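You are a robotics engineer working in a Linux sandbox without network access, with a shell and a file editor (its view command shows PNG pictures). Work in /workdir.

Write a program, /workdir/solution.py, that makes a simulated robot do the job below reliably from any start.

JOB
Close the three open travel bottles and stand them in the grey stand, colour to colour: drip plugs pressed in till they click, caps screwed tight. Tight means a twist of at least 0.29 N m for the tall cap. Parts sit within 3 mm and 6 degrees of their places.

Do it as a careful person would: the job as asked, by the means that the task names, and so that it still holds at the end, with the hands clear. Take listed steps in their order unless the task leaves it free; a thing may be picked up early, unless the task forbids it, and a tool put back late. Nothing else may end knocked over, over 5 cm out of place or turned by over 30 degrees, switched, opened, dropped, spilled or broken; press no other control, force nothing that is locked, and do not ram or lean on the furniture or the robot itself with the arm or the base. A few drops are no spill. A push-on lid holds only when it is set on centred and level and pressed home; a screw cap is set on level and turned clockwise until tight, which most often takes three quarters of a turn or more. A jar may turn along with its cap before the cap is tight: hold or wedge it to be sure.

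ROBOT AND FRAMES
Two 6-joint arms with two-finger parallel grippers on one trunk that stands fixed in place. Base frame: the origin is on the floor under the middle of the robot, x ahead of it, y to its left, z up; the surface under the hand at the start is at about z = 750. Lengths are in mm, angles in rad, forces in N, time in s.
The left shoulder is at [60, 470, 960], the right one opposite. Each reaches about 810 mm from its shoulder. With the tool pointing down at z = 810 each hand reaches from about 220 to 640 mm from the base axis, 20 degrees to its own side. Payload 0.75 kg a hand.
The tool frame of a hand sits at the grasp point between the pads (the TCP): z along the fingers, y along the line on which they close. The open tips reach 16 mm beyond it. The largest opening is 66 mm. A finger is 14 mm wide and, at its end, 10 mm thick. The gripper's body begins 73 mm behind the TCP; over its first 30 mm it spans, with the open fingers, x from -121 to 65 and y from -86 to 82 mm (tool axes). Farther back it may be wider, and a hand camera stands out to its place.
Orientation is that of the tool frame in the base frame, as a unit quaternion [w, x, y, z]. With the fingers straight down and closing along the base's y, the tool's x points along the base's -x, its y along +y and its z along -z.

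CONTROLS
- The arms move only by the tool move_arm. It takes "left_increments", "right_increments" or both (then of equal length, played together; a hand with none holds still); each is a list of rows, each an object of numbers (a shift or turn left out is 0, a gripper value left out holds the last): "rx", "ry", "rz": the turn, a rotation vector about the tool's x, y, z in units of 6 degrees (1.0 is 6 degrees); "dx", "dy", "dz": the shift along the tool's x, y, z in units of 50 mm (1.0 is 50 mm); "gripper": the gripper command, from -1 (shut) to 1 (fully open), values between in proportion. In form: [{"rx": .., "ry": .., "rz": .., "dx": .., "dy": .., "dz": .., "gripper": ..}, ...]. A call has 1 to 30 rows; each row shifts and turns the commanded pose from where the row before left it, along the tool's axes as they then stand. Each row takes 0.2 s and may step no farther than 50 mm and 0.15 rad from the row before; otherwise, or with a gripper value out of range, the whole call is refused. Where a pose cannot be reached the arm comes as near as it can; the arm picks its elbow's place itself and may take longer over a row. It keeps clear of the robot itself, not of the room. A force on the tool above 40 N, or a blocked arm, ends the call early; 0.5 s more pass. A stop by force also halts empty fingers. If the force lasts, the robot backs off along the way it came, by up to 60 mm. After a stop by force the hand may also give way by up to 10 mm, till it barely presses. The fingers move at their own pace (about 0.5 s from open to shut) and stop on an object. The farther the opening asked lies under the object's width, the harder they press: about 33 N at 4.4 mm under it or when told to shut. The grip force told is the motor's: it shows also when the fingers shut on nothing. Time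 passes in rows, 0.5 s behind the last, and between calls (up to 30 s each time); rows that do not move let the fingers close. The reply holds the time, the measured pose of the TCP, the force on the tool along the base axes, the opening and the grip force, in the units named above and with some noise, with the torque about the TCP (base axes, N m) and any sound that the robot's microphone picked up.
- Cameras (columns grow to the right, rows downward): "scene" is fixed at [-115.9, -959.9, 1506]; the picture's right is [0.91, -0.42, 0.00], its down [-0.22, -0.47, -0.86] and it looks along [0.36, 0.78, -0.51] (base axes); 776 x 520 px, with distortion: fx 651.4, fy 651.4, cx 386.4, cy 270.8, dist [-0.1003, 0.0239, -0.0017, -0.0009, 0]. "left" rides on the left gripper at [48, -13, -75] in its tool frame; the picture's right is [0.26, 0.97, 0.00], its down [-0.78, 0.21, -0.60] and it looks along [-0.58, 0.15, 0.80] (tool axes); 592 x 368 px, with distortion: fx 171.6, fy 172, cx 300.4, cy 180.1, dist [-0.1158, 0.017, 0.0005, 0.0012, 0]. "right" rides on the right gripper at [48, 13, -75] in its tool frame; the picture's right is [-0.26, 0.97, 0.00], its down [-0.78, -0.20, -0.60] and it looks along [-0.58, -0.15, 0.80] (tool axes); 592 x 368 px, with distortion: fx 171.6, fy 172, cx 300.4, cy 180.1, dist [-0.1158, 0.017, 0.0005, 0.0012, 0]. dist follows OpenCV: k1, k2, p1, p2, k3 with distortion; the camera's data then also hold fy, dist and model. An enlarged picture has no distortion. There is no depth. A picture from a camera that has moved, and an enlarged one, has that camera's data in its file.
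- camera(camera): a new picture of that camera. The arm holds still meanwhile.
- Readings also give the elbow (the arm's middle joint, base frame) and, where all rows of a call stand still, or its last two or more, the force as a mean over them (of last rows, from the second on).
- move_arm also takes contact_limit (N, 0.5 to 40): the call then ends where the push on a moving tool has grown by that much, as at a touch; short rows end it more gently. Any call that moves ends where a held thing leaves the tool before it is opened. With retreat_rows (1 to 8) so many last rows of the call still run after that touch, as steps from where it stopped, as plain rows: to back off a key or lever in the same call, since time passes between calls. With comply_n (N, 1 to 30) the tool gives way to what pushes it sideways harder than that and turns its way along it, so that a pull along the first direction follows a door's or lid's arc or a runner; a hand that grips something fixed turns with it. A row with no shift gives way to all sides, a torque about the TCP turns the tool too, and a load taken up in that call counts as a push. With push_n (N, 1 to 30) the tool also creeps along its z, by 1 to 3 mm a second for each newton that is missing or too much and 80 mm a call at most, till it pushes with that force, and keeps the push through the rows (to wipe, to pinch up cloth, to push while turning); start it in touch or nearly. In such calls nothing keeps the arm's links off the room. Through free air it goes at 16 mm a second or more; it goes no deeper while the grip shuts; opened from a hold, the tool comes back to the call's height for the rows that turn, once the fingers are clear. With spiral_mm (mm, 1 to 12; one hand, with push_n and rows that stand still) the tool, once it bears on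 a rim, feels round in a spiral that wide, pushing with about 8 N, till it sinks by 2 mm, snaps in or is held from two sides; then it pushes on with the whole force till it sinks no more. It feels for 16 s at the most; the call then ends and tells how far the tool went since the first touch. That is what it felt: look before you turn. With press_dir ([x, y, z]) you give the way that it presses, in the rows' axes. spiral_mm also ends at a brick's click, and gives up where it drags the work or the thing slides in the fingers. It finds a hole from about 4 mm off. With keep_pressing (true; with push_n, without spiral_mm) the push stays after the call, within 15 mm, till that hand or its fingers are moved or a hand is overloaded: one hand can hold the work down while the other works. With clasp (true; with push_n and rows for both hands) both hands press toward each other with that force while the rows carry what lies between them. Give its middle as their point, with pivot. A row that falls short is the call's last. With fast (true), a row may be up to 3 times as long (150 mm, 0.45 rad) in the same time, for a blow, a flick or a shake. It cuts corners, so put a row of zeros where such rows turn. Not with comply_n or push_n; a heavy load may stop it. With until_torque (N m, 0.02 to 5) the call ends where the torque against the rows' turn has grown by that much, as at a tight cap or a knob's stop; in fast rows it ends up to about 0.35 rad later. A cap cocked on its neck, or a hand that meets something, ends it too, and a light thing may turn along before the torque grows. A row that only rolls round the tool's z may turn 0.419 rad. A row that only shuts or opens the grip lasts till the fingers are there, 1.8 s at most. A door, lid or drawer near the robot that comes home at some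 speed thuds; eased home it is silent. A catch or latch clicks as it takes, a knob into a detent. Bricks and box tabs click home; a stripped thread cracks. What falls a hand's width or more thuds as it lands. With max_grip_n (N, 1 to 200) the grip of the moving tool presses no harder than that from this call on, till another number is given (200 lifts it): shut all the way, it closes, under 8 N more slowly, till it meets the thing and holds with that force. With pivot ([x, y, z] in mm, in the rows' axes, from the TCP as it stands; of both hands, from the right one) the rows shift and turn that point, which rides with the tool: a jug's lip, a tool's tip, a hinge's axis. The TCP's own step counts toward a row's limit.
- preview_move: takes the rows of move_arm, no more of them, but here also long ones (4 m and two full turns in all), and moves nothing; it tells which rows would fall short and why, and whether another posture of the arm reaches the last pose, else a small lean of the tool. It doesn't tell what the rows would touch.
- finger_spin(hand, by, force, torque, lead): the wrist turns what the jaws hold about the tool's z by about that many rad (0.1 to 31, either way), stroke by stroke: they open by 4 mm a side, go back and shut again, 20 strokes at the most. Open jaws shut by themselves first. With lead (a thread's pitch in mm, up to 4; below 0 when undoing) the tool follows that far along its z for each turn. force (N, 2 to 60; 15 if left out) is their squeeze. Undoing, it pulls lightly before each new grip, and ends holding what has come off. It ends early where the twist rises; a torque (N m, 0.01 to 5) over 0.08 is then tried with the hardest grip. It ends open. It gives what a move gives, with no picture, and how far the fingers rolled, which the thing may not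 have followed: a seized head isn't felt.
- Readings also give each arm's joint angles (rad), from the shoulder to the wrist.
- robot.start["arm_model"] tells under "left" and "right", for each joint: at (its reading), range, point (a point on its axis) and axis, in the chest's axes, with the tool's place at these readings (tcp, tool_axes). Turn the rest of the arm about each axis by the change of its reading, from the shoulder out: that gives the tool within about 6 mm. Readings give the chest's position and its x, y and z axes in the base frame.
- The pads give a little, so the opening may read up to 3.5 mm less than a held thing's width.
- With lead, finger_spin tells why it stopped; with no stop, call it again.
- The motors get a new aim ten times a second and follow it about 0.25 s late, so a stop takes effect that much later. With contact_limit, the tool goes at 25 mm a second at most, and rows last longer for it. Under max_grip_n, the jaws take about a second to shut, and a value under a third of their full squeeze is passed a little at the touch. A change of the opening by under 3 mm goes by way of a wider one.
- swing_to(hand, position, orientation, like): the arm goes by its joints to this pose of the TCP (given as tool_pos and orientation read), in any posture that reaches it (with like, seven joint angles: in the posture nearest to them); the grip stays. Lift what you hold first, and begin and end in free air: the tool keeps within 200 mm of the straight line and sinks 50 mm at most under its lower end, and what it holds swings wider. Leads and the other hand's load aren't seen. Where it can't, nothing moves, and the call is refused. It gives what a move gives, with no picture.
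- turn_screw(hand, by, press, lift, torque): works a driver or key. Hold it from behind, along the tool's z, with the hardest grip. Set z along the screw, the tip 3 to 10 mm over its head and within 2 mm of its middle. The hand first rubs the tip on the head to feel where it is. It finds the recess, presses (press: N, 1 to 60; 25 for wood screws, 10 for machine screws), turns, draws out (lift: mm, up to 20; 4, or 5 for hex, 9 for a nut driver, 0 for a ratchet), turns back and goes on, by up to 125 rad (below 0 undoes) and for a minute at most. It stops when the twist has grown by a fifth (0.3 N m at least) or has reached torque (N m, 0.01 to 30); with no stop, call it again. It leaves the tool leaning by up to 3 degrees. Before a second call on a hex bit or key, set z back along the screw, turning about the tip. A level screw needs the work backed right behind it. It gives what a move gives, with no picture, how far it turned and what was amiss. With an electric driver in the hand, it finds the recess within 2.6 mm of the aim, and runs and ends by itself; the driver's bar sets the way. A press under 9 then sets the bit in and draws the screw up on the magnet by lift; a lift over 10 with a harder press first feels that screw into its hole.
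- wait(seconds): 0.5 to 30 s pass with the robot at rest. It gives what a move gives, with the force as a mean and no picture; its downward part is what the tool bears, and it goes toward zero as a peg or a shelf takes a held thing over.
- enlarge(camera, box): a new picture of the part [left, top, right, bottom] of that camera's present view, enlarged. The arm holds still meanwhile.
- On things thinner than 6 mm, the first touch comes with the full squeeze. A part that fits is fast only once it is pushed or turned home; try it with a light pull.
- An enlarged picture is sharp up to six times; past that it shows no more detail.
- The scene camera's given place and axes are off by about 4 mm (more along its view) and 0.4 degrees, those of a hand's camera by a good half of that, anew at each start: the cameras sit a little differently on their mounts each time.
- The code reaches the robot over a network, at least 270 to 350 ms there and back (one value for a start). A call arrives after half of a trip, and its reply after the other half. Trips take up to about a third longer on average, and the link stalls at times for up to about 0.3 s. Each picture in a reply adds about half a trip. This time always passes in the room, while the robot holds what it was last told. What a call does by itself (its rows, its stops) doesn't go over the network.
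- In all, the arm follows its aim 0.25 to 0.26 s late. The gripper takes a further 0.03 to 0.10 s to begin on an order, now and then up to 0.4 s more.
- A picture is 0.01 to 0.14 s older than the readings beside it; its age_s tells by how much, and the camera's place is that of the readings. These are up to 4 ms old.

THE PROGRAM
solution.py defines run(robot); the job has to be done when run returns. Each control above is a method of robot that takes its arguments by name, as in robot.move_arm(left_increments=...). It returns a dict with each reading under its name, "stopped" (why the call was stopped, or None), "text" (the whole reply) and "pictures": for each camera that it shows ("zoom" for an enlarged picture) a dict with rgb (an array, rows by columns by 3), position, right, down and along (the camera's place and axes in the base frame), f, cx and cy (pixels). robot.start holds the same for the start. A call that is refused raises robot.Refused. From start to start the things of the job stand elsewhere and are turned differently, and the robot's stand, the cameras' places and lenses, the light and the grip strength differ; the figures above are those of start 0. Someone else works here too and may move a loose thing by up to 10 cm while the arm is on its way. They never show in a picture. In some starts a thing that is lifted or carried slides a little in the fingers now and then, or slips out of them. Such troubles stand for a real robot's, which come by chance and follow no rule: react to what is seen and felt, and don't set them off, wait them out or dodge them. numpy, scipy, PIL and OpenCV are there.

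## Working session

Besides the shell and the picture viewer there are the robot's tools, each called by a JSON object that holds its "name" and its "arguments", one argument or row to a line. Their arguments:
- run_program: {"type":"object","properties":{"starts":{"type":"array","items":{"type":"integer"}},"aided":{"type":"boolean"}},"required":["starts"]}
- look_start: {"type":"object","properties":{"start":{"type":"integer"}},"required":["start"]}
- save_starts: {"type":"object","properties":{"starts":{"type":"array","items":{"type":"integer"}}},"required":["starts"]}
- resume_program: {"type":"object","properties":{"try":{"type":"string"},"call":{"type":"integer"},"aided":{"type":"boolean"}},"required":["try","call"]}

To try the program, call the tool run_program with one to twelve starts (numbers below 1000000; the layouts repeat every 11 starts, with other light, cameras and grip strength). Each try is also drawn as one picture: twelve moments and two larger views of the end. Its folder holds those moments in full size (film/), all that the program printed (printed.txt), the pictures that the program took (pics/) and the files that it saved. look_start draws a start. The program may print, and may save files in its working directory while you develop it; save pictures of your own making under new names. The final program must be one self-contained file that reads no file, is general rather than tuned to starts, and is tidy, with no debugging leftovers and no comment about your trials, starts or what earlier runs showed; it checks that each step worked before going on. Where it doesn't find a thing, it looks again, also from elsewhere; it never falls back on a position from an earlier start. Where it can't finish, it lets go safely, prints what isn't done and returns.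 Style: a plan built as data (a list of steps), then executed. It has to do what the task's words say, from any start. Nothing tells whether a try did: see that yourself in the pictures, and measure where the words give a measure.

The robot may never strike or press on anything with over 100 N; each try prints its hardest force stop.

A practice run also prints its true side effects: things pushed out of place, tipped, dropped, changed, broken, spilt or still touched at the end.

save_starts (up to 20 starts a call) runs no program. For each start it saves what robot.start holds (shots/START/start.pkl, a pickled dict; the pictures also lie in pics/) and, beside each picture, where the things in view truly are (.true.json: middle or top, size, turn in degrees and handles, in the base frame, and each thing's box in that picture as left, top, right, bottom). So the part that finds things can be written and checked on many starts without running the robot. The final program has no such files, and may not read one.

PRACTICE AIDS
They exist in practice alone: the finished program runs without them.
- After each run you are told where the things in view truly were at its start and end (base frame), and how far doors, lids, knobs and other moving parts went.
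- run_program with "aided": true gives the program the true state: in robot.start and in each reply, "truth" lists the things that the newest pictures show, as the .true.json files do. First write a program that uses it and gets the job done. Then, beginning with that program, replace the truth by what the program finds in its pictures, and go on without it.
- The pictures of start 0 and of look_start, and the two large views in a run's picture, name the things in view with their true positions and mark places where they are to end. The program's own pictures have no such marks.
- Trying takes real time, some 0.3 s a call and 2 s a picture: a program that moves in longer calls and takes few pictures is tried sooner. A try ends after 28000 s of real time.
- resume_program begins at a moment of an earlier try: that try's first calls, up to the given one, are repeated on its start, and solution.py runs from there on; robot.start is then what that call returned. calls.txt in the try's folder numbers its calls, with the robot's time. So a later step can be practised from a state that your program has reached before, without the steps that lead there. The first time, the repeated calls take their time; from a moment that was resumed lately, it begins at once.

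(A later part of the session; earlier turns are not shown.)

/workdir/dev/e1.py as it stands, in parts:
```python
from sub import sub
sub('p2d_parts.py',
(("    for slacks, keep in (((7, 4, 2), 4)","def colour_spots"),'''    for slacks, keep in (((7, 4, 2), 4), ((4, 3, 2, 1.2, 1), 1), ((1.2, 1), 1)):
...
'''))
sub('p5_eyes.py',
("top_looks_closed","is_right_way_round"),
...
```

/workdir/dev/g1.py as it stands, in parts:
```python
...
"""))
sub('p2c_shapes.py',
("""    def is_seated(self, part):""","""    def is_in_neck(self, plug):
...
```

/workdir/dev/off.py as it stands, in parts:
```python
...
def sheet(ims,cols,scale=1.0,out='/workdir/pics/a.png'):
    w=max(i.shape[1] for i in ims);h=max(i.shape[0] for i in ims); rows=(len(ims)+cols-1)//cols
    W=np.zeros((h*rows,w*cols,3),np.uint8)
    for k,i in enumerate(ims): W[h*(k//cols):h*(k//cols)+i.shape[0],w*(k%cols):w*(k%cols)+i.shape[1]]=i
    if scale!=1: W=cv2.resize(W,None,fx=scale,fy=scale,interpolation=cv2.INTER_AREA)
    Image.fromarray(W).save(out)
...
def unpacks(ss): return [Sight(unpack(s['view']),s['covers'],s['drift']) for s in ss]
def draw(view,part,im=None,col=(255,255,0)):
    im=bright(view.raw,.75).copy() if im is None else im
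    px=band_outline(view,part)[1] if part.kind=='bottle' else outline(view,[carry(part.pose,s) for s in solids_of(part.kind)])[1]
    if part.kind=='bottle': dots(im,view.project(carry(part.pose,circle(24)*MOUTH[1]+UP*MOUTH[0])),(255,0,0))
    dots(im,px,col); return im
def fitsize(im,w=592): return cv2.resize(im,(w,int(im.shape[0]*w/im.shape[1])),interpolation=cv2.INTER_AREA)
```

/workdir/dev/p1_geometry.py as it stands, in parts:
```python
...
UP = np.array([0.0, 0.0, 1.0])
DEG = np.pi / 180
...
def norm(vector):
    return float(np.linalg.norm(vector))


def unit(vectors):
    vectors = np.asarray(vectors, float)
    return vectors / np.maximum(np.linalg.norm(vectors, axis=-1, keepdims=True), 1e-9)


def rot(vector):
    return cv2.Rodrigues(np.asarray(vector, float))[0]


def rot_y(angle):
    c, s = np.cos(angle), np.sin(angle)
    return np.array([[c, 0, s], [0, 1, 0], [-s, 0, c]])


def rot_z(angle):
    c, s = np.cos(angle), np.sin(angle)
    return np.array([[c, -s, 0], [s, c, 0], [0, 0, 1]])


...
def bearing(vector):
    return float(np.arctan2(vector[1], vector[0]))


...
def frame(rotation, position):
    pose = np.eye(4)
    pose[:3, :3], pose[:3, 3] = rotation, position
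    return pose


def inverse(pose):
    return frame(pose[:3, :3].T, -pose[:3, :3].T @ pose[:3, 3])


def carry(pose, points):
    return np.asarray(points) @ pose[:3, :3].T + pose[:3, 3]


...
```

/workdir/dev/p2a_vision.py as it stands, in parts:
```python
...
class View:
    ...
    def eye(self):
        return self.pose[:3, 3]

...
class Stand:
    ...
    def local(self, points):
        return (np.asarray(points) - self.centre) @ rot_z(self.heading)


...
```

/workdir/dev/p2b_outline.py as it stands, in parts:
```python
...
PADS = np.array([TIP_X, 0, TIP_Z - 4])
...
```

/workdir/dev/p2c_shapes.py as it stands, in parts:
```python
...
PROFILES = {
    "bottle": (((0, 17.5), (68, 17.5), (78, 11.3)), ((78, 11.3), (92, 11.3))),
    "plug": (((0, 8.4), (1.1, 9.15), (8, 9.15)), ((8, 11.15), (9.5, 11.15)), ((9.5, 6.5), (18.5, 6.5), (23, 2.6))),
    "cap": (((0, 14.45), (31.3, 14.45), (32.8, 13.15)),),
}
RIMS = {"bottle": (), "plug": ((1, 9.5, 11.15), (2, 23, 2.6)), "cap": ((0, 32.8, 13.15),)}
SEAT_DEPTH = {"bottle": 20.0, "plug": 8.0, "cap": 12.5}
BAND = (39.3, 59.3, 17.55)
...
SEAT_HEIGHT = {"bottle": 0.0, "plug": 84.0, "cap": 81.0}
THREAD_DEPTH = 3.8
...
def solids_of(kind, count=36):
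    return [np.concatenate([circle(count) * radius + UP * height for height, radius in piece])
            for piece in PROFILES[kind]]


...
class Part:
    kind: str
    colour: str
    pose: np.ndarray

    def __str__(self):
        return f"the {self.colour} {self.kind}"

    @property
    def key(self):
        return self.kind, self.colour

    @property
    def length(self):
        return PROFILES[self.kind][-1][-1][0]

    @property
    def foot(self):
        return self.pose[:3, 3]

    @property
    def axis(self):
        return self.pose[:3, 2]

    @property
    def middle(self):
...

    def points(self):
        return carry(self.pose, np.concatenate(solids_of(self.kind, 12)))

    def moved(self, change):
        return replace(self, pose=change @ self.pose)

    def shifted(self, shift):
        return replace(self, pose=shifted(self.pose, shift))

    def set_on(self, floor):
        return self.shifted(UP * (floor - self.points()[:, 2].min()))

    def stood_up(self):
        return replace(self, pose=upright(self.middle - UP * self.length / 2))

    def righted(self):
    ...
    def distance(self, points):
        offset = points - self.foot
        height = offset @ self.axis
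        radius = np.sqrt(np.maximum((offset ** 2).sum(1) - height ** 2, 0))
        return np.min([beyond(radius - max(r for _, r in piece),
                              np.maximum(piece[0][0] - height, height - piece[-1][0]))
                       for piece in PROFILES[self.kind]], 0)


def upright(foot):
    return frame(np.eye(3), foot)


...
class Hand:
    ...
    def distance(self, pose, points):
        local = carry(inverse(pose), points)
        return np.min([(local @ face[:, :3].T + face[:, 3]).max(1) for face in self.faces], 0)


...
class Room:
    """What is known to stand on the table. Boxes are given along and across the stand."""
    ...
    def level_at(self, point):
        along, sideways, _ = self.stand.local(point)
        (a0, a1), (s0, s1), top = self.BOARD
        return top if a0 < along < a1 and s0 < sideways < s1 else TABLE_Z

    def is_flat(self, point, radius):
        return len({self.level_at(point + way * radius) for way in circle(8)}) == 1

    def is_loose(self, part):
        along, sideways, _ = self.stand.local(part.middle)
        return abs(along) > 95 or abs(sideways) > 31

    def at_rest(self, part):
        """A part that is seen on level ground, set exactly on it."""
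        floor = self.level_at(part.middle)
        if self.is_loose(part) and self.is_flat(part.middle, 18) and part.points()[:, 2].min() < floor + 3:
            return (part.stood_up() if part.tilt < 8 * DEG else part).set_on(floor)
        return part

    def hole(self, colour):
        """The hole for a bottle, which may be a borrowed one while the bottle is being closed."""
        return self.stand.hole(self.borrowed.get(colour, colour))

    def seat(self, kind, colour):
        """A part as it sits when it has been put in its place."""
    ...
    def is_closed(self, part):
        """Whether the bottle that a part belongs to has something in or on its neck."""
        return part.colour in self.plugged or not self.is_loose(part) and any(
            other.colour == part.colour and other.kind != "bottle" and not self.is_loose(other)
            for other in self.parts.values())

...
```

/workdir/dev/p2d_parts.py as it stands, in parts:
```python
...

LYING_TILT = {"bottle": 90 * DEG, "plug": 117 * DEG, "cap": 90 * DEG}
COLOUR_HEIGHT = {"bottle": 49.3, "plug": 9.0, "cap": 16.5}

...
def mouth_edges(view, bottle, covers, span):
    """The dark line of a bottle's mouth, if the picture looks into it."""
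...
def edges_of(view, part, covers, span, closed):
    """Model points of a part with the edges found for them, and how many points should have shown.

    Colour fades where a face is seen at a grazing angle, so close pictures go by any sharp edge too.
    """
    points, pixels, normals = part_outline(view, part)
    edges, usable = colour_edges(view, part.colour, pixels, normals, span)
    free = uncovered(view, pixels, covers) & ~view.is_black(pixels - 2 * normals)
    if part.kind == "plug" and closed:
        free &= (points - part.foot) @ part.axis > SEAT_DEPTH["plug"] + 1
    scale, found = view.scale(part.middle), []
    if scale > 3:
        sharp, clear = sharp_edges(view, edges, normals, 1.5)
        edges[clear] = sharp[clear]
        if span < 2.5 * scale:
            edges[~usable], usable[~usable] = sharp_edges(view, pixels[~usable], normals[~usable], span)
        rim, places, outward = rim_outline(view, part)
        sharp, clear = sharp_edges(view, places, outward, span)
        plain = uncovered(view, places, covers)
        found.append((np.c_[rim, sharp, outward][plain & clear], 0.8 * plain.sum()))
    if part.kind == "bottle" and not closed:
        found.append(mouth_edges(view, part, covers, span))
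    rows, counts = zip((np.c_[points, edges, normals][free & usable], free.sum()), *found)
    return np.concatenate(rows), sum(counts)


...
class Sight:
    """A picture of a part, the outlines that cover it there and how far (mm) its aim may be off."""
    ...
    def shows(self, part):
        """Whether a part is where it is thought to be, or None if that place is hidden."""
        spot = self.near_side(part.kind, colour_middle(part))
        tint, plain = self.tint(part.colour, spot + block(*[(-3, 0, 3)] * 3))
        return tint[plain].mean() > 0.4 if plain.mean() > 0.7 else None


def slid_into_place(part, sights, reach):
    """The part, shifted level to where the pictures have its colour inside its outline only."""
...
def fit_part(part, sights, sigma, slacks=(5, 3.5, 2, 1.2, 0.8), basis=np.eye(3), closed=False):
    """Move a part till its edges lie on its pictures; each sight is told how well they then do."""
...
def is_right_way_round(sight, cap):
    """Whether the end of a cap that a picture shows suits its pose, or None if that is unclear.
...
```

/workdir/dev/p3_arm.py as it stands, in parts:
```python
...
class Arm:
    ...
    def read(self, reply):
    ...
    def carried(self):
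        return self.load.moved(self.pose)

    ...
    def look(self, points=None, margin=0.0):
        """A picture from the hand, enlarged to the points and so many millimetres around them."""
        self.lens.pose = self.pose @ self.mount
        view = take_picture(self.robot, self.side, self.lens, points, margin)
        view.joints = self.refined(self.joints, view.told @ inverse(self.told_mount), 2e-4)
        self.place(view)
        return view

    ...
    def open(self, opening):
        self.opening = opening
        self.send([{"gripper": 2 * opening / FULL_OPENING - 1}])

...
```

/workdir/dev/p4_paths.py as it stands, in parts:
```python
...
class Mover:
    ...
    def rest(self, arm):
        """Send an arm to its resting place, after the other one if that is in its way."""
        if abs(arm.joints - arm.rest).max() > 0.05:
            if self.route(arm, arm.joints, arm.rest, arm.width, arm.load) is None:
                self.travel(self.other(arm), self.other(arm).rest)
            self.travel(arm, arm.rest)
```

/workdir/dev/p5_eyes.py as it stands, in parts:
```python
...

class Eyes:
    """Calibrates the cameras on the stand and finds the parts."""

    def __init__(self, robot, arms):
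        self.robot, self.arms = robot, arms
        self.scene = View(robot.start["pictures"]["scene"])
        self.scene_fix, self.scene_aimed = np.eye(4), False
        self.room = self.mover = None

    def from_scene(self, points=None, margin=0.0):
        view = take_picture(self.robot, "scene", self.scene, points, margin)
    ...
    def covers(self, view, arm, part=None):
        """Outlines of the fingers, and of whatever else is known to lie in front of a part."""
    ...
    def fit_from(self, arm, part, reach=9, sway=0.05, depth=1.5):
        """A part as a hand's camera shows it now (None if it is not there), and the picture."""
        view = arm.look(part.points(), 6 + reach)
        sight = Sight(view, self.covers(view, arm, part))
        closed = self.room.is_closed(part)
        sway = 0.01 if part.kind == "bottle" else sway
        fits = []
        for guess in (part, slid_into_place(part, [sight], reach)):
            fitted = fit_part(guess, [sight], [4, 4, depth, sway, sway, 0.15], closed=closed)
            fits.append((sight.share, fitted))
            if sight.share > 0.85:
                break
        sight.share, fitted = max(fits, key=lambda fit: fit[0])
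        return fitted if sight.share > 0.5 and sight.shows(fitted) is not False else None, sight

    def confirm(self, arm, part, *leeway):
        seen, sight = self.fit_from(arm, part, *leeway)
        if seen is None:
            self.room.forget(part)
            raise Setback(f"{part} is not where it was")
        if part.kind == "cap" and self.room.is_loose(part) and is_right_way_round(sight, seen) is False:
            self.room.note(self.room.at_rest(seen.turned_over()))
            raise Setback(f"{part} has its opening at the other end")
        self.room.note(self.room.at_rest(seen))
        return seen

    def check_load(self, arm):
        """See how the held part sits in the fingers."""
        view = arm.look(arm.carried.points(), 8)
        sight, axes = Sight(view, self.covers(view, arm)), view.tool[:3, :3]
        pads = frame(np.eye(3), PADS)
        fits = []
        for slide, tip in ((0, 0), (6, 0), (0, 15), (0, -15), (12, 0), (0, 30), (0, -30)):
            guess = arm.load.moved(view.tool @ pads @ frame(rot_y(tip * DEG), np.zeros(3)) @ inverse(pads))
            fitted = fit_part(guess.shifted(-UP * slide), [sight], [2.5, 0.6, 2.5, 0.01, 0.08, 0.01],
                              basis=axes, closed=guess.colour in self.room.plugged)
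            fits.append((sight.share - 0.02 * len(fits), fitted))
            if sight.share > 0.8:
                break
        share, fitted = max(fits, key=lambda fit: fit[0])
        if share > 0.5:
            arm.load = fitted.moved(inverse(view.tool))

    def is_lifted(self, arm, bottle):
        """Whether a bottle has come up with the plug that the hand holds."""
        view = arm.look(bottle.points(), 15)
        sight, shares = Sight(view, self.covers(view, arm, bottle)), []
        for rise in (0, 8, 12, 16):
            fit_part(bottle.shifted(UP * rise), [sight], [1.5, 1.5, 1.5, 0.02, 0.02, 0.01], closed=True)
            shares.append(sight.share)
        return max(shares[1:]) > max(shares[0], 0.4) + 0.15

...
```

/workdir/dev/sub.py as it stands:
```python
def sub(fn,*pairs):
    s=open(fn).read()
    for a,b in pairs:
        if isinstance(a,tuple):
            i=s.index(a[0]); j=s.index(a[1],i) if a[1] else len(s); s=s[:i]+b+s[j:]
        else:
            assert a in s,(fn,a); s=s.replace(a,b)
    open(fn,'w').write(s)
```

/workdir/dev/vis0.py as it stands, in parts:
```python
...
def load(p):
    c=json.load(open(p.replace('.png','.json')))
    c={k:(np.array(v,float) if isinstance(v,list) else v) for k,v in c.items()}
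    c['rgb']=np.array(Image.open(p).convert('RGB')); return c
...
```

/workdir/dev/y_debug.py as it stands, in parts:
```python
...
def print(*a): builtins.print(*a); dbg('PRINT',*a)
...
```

```bash
cd /workdir/dev; cat > ed1.py <<'E'
from sub import sub
sub('p2c_shapes.py',
('''SEAT_DEPTH = {''','''LYING_TILT = {"bottle": 90 * DEG, "plug": 117 * DEG, "cap": 90 * DEG}
SEAT_DEPTH = {'''),
('''    colour: str
    pose: np.ndarray

    def __str__''','''    colour: str
    pose: np.ndarray
    capped: bool = False

    def __str__'''),
('''    def points(self):
        return carry(self.pose, np.concatenate(solids_of(self.kind, 12)))
''','''    @property
    def riders(self):
        """The cap that a closed bottle takes along."""
        cap = Part("cap", self.colour, self.pose @ upright(UP * (SEAT_HEIGHT["cap"] - THREAD_DEPTH)))
        return [cap] * self.capped

    def points(self):
        own = carry(self.pose, np.concatenate(solids_of(self.kind, 12)))
        return np.concatenate([own, *(rider.points() for rider in self.riders)]) if self.capped else own
'''),
('''    def stood_up(self):
        return replace(self, pose=upright(self.middle - UP * self.length / 2))
''','''    def swung(self, turn):
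        return self.moved(frame(turn, self.middle - turn @ self.middle))

    def stood_up(self):
        return replace(self, pose=upright(self.middle - UP * self.length / 2))
'''),
('''                       for piece in PROFILES[self.kind]], 0)
''','''                       for piece in PROFILES[self.kind]]
                      + [rider.distance(points) for rider in self.riders], 0)
'''),
(('''    def at_rest(self, part):''','''    def hole(self, colour):
        """The hole'''),'''    def at_rest(self, part):
        """A part that is seen on level ground, set exactly on it in a way that it can rest."""
        floor = self.level_at(part.middle)
        if not self.is_loose(part) or not self.is_flat(part.middle, 18) or part.points()[:, 2].min() > floor + 3:
            return part
        propped = min(norm(self.stand.local(part.middle)[:2] - holder) for holder in self.RING_HOLDERS) < 32
        off = min((tilt - part.tilt for tilt in (0, LYING_TILT[part.kind], np.pi)), key=abs)
        if abs(off) < (8 if propped else 22) * DEG:
            part = part.swung(rot(unit(np.cross(UP, part.axis)) * off))
        return part.set_on(floor)

'''))
sub('p2d_parts.py',
('''LYING_TILT = {"bottle": 90 * DEG, "plug": 117 * DEG, "cap": 90 * DEG}
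''',''),
('''        found.append(mouth_edges(view, part, covers, span))
''','''        found.append(mouth_edges(view, part, covers, span))
    found += [edges_of(view, rider, covers, span, closed) for rider in part.riders]
'''))
sub('p5_eyes.py',
(('''        view = arm.look(part.points(), 6 + reach)''','''    def confirm('''),'''        view = arm.look(part.points(), 6 + reach)
        sight = Sight(view, self.covers(view, arm, part))
        sigma = [4, 4, depth, *[0.01 if part.kind == "bottle" else sway] * 2, 0.15]
        fits = []

        def guesses():
            yield part, 0.0
            yield slid_into_place(part, [sight], reach), 0.0
            if self.room.is_loose(part) and part.kind != "bottle":
                best = max(fits, key=lambda fit: fit[0])[2]
                for turn in (0, 20, -20) if best.tilt > 45 * DEG else (0,):
                    yield self.room.at_rest(best).swung(rot_z(turn * DEG)), 0.03

        for guess, doubt in guesses():
            fitted = fit_part(guess, [sight], sigma, closed=self.room.is_closed(part))
            fits.append((sight.share - doubt, sight.share, fitted))
            if sight.share > 0.85:
                break
        _, sight.share, fitted = max(fits, key=lambda fit: fit[0])
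        return fitted if sight.share > 0.5 and sight.shows(fitted) is not False else None, sight

'''),
(('''    def check_load(self, arm):''','''    def is_lifted('''),'''    def check_load(self, arm):
        """See how the held part sits in the fingers: it may have slid down or swung between the pads."""
        moves, points = LOAD_MOVES[arm.load.kind], arm.carried.points()
        view = arm.look(np.r_[points, points - UP * max(moves)[0] / 2], 8)
        sight, axes = Sight(view, self.covers(view, arm)), view.tool[:3, :3]
        pads = frame(np.eye(3), PADS)
        fits = []
        for slide, tip in moves:
            guess = arm.load.moved(view.tool @ pads @ frame(rot_y(tip * DEG), np.zeros(3)) @ inverse(pads))
            fitted = fit_part(guess.shifted(-UP * slide), [sight], [2.5, 0.6, 2.5, 0.01, 0.08, 0.01],
                              basis=axes, closed=guess.colour in self.room.plugged)
            fits.append((sight.share - 0.015 * len(fits), fitted))
            if sight.share > 0.8:
                break
        share, fitted = max(fits, key=lambda fit: fit[0])
        if share > 0.5:
            arm.load = fitted.moved(inverse(view.tool))

'''),
('''

class Eyes:''','''# How a held part may have moved in the fingers: the slide downward and the swing (degrees).
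SMALL_MOVES = ((0, 0), (6, 0), (0, 15), (0, -15), (12, 0), (0, 30), (0, -30), (-6, 0))
LOAD_MOVES = {"bottle": [(slide, 0) for slide in (0, 6, 12, 18, 24, -6, 31, 38, 45, 52)],
              "plug": SMALL_MOVES, "cap": SMALL_MOVES}


class Eyes:'''))
E
python3 ed1.py; cat > k5.py <<'E'
from off import *
E=pickle.load(open('fits.pkl','rb'))
class A: pass
def eyes_for(e):
    ey=Eyes.__new__(Eyes); ey.room=Room(Stand(*e['stand']),None); s=unpacks([e['sight']])[0]
    ey.covers=lambda *a:s.covers; arm=A(); arm.look=lambda *a:s.view; return ey,arm,s
if __name__=='__main__':
  for e in E:
    if e['tag']!='fit' or e['truth'] is None: continue
    p=Part(*e['prior']); room=Room(Stand(*e['stand']),None)
    if room.is_loose(p) and e['share']<0.85 and p.kind!='bottle':
        ey,arm,s=eyes_for(e); q,sg=ey.fit_from(arm,p); old=Part(*(e['seen'] or e['prior']))
        if sg.share!=e['share']:
          print(e['run'],e['sight']['view']['call'],p,f"{e['share']:.2f}->{sg.share:.2f} tilt {old.tilt/DEG:.0f}->{q and q.tilt/DEG or 0:.0f} true {e['truth']['tilt']}",(e['mid']-e['truth']['centre']).round(1),q and (q.middle-old.middle).round(1), q and p.kind=='cap' and is_right_way_round(sg,q),q and round(bearing(q.axis)/DEG))
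E
python3 k5.py
```

```text
014_start13 233 the green cap 0.82->0.84 tilt 16->16 true 15 [ 0.3 -0.2 -0.6] [-0. -0.  0.] True -177
014_start14 238 the green plug 0.81->0.81 tilt 117->116 true 118 [-0.7  0.9 -2. ] [ 0.   0.  -0.1] False 81
014_start15 258 the green cap 0.84->0.83 tilt 90->90 true 90 [ 2.  -0.3  0.4] [-0.1  0.   0. ] True 170
014_start17 406 the blue cap 0.84->0.88 tilt 0->0 true 0 [ 1.3  4.3 -0.3] [-0. -0. -0.] None 29
014_start17 538 the blue cap 0.72->0.74 tilt 0->0 true 0 [0.9 3.9 0.1] [ 0. -0. -0.] True -140
014_start19 177 the green cap 0.70->0.74 tilt 5->1 true 0 [ 2.4  0.  -1.5] [-1.6 -0.5  1.6] True -158
014_start19 179 the green cap 0.83->0.93 tilt 3->1 true 0 [ 1.4 -0.4 -0.7] [-1.3 -0.3  1. ] True -101
014_start20 188 the blue cap 0.71->0.69 tilt 1->1 true 0 [ 0.2  0.3 -0.3] [-0. -0.  0.] True -154
014_start21 296 the blue plug 0.41->0.44 tilt 117->0 true 118 [-12.3  -6.6  -0.8] None None None
014_start21 346 the green plug 0.83->0.85 tilt 116->117 true 117 [-1.  -1.4 -2.6] [-0.  -0.   0.4] False -124
015_start26 119 the green cap 0.82->0.86 tilt 90->90 true 90 [ 0.8 -2.2  0.8] [-0.1  0.1  0.1] False -8
015_start31 224 the blue cap 0.75->0.78 tilt 1->1 true 0 [ 0.   0.4 -0.5] [ 0. -0. -0.] True -177
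015_start31 226 the blue cap 0.82->0.84 tilt 1->1 true 0 [ 0.1  0.4 -0.6] [-0. -0.  0.] True -169
015_start32 778 the green cap 0.85->0.82 tilt 0->0 true 0 [-1.5 -2.7 -0.1] [-0.  0.  0.] True 62
015_start42 197 the blue cap 0.82->0.79 tilt 1->1 true 0 [ 0.4  0.7 -0.3] [ 0. -0. -0.] True -168
015_start42 654 the green cap 0.82->0.83 tilt 179->179 true 0 [-1.4 -1.9 -0.6] [ 0. -0. -0.] False -13
015_start42 682 the green cap 0.79->0.74 tilt 179->178 true 0 [-0.9 -1.4 -0.6] [ 0.2  0.  -0.1] False -10
015_start42 721 the green cap 0.76->0.75 tilt 90->89 true 89 [-2.4 -0.6 -0.3] [-0.3  0.1  0.2] False 169
015_start42 723 the green cap 0.71->0.71 tilt 90->88 true 89 [-2.3 -1.1 -0.7] [-1.1  0.4  0.5] False 169
015_start42 949 the green cap 0.85->0.83 tilt 87->87 true 89 [-3.2 -0.7  0.2] [ 0.2 -0.  -0.1] False 168
015_start42 959 the green cap 0.85->0.91 tilt 87->90 true 89 [-2.5 -0.8 -0.1] [ 0.8 -0.3 -0.9] False 168
015_start42 1456 the green cap 0.80->0.82 tilt 87->87 true 90 [-3.1 -1.2  1. ] [ 0.   0.1 -0.1] False 167
015_start42 1458 the green cap 0.71->0.70 tilt 87->87 true 90 [-2.9 -1.6  0.5] [ 0.  0. -0.] False 168
015_start42 1677 the green cap 0.64->0.70 tilt 88->90 true 90 [-2.7 -0.7 -0.1] [-1.  -2.9  0.3] False 152
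015_start42 1693 the green cap 0.83->0.85 tilt 86->86 true 90 [-2.7 -0.7  0.7] [ 0. -0. -0.] False 167
017_start26 125 the green cap 0.44->0.89 tilt 109->91 true 90 [-1.   1.8  4.6] [ 2.  -3.9 -3.3] False -8
017_start26 128 the green cap 0.49->0.91 tilt 109->91 true 90 [-1.   1.8  4.6] [ 2.5 -2.6 -3.9] False -7
017_start26 131 the green cap 0.45->0.87 tilt 109->90 true 90 [-1.   1.8  4.6] [ 2.4 -3.3 -3.3] False -8
017_start26 135 the green cap 0.56->0.90 tilt 105->91 true 90 [-2.2 -1.6  5. ] [ 3.7  1.  -4.5] False -8
017_start26 139 the green cap 0.48->0.88 tilt 109->91 true 90 [-1.   1.8  4.6] [ 1.5 -3.7 -3.5] False -8
017_start26 142 the green cap 0.51->0.91 tilt 106->91 true 90 [-1.3 -1.8  4.5] [ 3.2  0.7 -3.8] False -8
017_start26 145 the green cap 0.30->0.88 tilt 109->90 true 90 [-1.   1.8  4.6] [ 1.  -2.5 -5.3] False -8
017_start26 147 the green cap 0.58->0.87 tilt 108->92 true 90 [-0.8 -3.3  4.1] [ 1.9  2.2 -3.1] None -6
017_start26 150 the green cap 0.64->0.91 tilt 108->91 true 90 [-0.3 -2.8  4. ] [ 1.6  2.  -3.1] False -7
017_start26 240 the green cap 0.62->1.00 tilt 77->90 true 90 [-2.2 -0.   4.8] [ 4.3  0.4 -4.7] True 172
017_start26 248 the green cap 0.63->0.93 tilt 99->90 true 90 [1.5 1.1 1. ] [-0.4  0.2 -0.4] False -8
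017_start26 257 the green cap 0.79->0.96 tilt 85->90 true 90 [-1.7 -1.1  2.1] [ 1.7 -0.  -1.6] True 172
017_start26 260 the green cap 0.73->0.90 tilt 87->90 true 90 [-2.3 -1.1  1.8] [ 1.7  0.  -1. ] True 172
017_start26 1495 the blue cap 0.72->0.97 tilt 6->0 true 0 [ 0.6 -0.2  1.7] [ 0.6  0.9 -1.2] True -116
017_start26 1497 the blue cap 0.70->0.91 tilt 5->0 true 0 [0.8 0.1 1.1] [ 0.2  0.3 -0.3] True -108
017_start42 209 the blue cap 0.68->0.67 tilt 1->1 true 0 [ 0.1  0.5 -0.5] [-0.  0.  0.] True -164
017_start42 211 the blue cap 0.85->0.84 tilt 1->1 true 0 [ 0.3  0.7 -0.6] [ 0.1  0.  -0. ] True -160
017_start44 474 the pink cap 0.85->0.83 tilt 0->0 true 0 [0.4 2.3 0.2] [-0.  0. -0.] True -174
017_start44 662 the blue plug 0.06->0.07 tilt 0->0 true 0 [-79.7  -1.8   0.5] None None None
017_start44 714 the blue cap 0.80->0.81 tilt 0->0 true 0 [-1.9  0.5 -0.5] [-0.  0.  0.] True 92
017_start46 215 the green cap 0.85->0.91 tilt 15->20 true 15 [-0.2 -0.6 -0.2] [ 1.5 -0.5 -0.4] True 173
017_start49 665 the green cap 0.81->0.83 tilt 0->0 true 0 [-2.  -0.4 -0.4] [ 0.   0.1 -0. ] True -133
017_start52 190 the green cap 0.62->0.79 tilt 5->2 true 0 [ 2.6  1.2 -2.5] [-1.5 -0.3  1.3] True -136
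017_start52 192 the green cap 0.71->0.96 tilt 4->0 true 0 [ 1.4  1.1 -1.3] [-1.8 -0.7  1.8] True -116
017_start54 436 the pink cap 0.84->0.83 tilt 1->1 true 0 [-1.8 -0.5 -0.3] [ 0. -0. -0.] True 137
017_start54 688 the green cap 0.84->0.85 tilt 0->0 true 0 [-2.8 -1.9  0.1] [ 0. -0. -0.] True 77
```

```bash
cd /workdir/dev; cat > ed2.py <<'E'
from sub import sub
sub('p5_eyes.py',
('''            if self.room.is_loose(part) and part.kind != "bottle":
                best = max(fits, key=lambda fit: fit[0])[2]
''','''            _, share, best = max(fits, key=lambda fit: fit[0])
            if share < 0.8 and self.room.is_loose(part) and part.kind != "bottle":
'''))
E
python3 ed2.py; cat > k6.py <<'E'
from k5 import *
import re
ims=[]
for e in E:
    p=Part(*e['prior'])
    if p.kind!='bottle' or e['truth'] is None: continue
    run=e['run']; call=e['sight']['view']['call']
    txt=open(f'/workdir/runs/{run}/debug.txt').read()
    steps=[(int(m.group(1)),m.group(2)) for m in re.finditer(r'\[(\d+) \d+\] STEP (.*)',txt)]
    step=[s for c,s in steps if c<call][-1]
    home=step.startswith('move the')
    if not home and e['tag']=='fit': continue
    p.capped=home
    ey,arm,s=eyes_for(e); old=Part(*(e['seen'] or e['prior']))
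    if home: ey.room.plugged.add(p.colour)
    if e['tag']=='fit': q,sg=ey.fit_from(arm,p); sh=sg.share
    else:
        arm.load=p.moved(inverse(s.view.tool)); arm.carried=p; ey.check_load(arm); q=arm.load.moved(s.view.tool)
        sg=Sight(s.view,s.covers); fit_part(q,[sg],[.01]*3+[1e-4]*3,(0.8,),closed=home); sh=sg.share
    err=e['mid']-e['truth']['centre']
    if home or norm(q.middle-old.middle)>1:
        print(run,call,e['tag'],f"{e['share']:.2f}->{sh:.2f} tilt {old.tilt/DEG:.1f}->{q and q.tilt/DEG or 0:.1f} true {e['truth']['tilt']}",err.round(1),q and (err+q.middle-old.middle).round(1))
    if run=='017_start50' and home and len(ims)<4:
        im=draw(s.view,q); [draw(s.view,c,im) for c in q.riders]; ims.append(fitsize(im))
sheet(ims,2)
E
python3 k6.py
```

```text
015_start23 303 fit 0.65->0.83 tilt 0.3->0.1 true 0 [ 0.3 -0.8  0.3] [ 0.3 -0.7  0.1]
015_start23 305 fit 0.81->0.81 tilt 0.6->0.1 true 0 [-0.1 -0.5  0.6] [ 0.  -0.5  0.5]
015_start23 312 load 0.89->0.90 tilt 0.4->0.9 true 1 [ 0.2 -0.6  0.5] [ 0.4 -0.5  0.1]
015_start23 325 load 0.86->0.92 tilt 0.4->0.7 true 1 [-2.1  1.1  0.5] [-1.9  1.2  0. ]
015_start23 351 fit 0.71->0.79 tilt 0.3->0.1 true 0 [-2.  2.  0.] [-2.  2.  0.]
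015_start26 1247 fit 0.77->0.77 tilt 0.5->0.5 true 0 [1.6 1.7 0.1] [1.5 1.7 0.1]
015_start26 1249 fit 0.32->0.26 tilt 0.5->0.0 true 0 [1.6 1.7 0.1] None
015_start28 346 fit 0.65->0.79 tilt 0.5->0.3 true 0 [-0.4  3.3  0.2] [-0.3  3.3  0. ]
015_start28 348 fit 0.81->0.85 tilt 0.6->0.4 true 0 [-0.8  2.7  0.7] [-0.7  2.7  0.4]
015_start28 354 load 0.87->0.89 tilt 0.8->0.8 true 1 [ 0.2  3.  -0.2] [ 0.6  2.9 -0.9]
015_start28 377 load 0.85->0.87 tilt 0.7->0.6 true 1 [-1.8 -1.3 -0.2] [-1.5 -1.4 -0.8]
015_start28 394 fit 0.75->0.83 tilt 0.1->0.3 true 0 [-1.8 -1.4 -0.5] [-1.7 -1.4 -0.6]
015_start32 430 fit 0.71->0.81 tilt 0.5->0.1 true 0 [-1.2 -1.5  0.2] [-1.2 -1.5  0.3]
015_start32 432 fit 0.86->0.91 tilt 0.5->0.2 true 0 [-1.3 -1.6  0.3] [-1.2 -1.7 -0. ]
015_start32 438 load 0.93->0.93 tilt 0.5->0.6 true 1 [-0.5 -1.9  0.2] [-0.2 -2.   0.1]
015_start32 465 fit 0.68->0.82 tilt 0.5->0.2 true 0 [-1.  -2.4 -0.8] [-1.4 -2.4  0.2]
015_start43 336 fit 0.68->0.80 tilt 0.4->0.0 true 0 [0.4 0.3 0.3] [0.5 0.3 0.3]
015_start43 338 fit 0.83->0.91 tilt 0.5->0.2 true 0 [0.3 0.2 0.5] [0.4 0.1 0.3]
015_start43 344 load 0.96->0.96 tilt 0.3->0.7 true 1 [0.3 0.1 0.1] [ 0.5  0.  -0.2]
015_start43 371 fit 0.67->0.82 tilt 0.4->0.2 true 0 [-1.1 -0.3 -0.2] [-1.1 -0.4  0.1]
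017_start26 431 fit 0.68->0.80 tilt 0.4->0.2 true 0 [1.  1.5 0.1] [1.  1.6 0.1]
017_start26 433 fit 0.83->0.82 tilt 0.6->0.2 true 0 [1.  1.5 0.7] [1.1 1.5 0.5]
017_start45 325 fit 0.64->0.79 tilt 0.5->0.1 true 0 [-0.1 -0.6  0. ] [-0.1 -0.6  0.2]
017_start45 327 fit 0.85->0.85 tilt 0.7->0.2 true 0 [-0.5 -0.5  0.4] [-0.4 -0.5  0.4]
017_start45 333 load 0.93->0.83 tilt 0.3->0.4 true 1 [-0.   0.1  0.2] [ 0.3  0.2 -1. ]
017_start45 351 load 0.93->0.94 tilt 0.2->0.3 true 1 [-0.  -0.6  0. ] [ 0.2 -0.5 -0.6]
017_start45 374 load 0.93->0.93 tilt 0.1->0.3 true 1 [-0.  -0.3 -0.1] [ 0.1 -0.2 -0.6]
017_start45 390 fit 0.74->0.83 tilt 0.4->0.1 true 0 [-0.7 -0.8  0.3] [-0.7 -0.8  0.3]
017_start48 379 fit 0.64->0.78 tilt 0.5->0.2 true 0 [ 1.7 -0.2  0.2] [ 1.7 -0.2  0.3]
017_start48 381 fit 0.75->0.77 tilt 0.7->0.2 true 0 [ 1.5 -0.3  0.2] [ 1.5 -0.3  0.3]
017_start48 387 load 0.93->0.88 tilt 0.6->0.6 true 0 [2.3 0.5 1.6] [2.6 0.7 0. ]
017_start48 403 fit 0.69->0.77 tilt 0.4->0.1 true 0 [-1.6  1.1  0.6] [-1.4  1.1 -0.1]
017_start50 322 fit 0.67->0.81 tilt 0.5->0.2 true 0 [-0.3  2.8  0.1] [-0.2  2.8 -0.1]
017_start50 324 fit 0.79->0.85 tilt 0.5->0.3 true 0 [-0.8  2.5  0.3] [-0.7  2.4  0.1]
017_start50 330 load 0.62->0.77 tilt 16.8->1.2 true 2 [ 0.   3.5 16.7] [ 0.4  3.  -1.1]
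017_start54 109 load 0.71->0.69 tilt 2.4->0.5 true 0 [ 1.7  0.5 -0.8] [ 0.9 -0.1  0.3]
017_start54 339 fit 0.67->0.79 tilt 0.5->0.2 true 0 [0.5 0.1 0. ] [0.4 0.1 0.3]
017_start54 341 fit 0.86->0.86 tilt 0.6->0.2 true 0 [ 0.4 -0.   0.6] [ 0.5 -0.1  0.2]
017_start54 347 load 0.92->0.93 tilt 0.4->0.3 true 1 [ 0.  -0.1 -0. ] [ 0.2 -0.2 -0.1]
017_start54 364 fit 0.65->0.77 tilt 0.3->0.2 true 0 [-0.8 -1.2 -0.7] [-0.9 -1.2  0.1]
```

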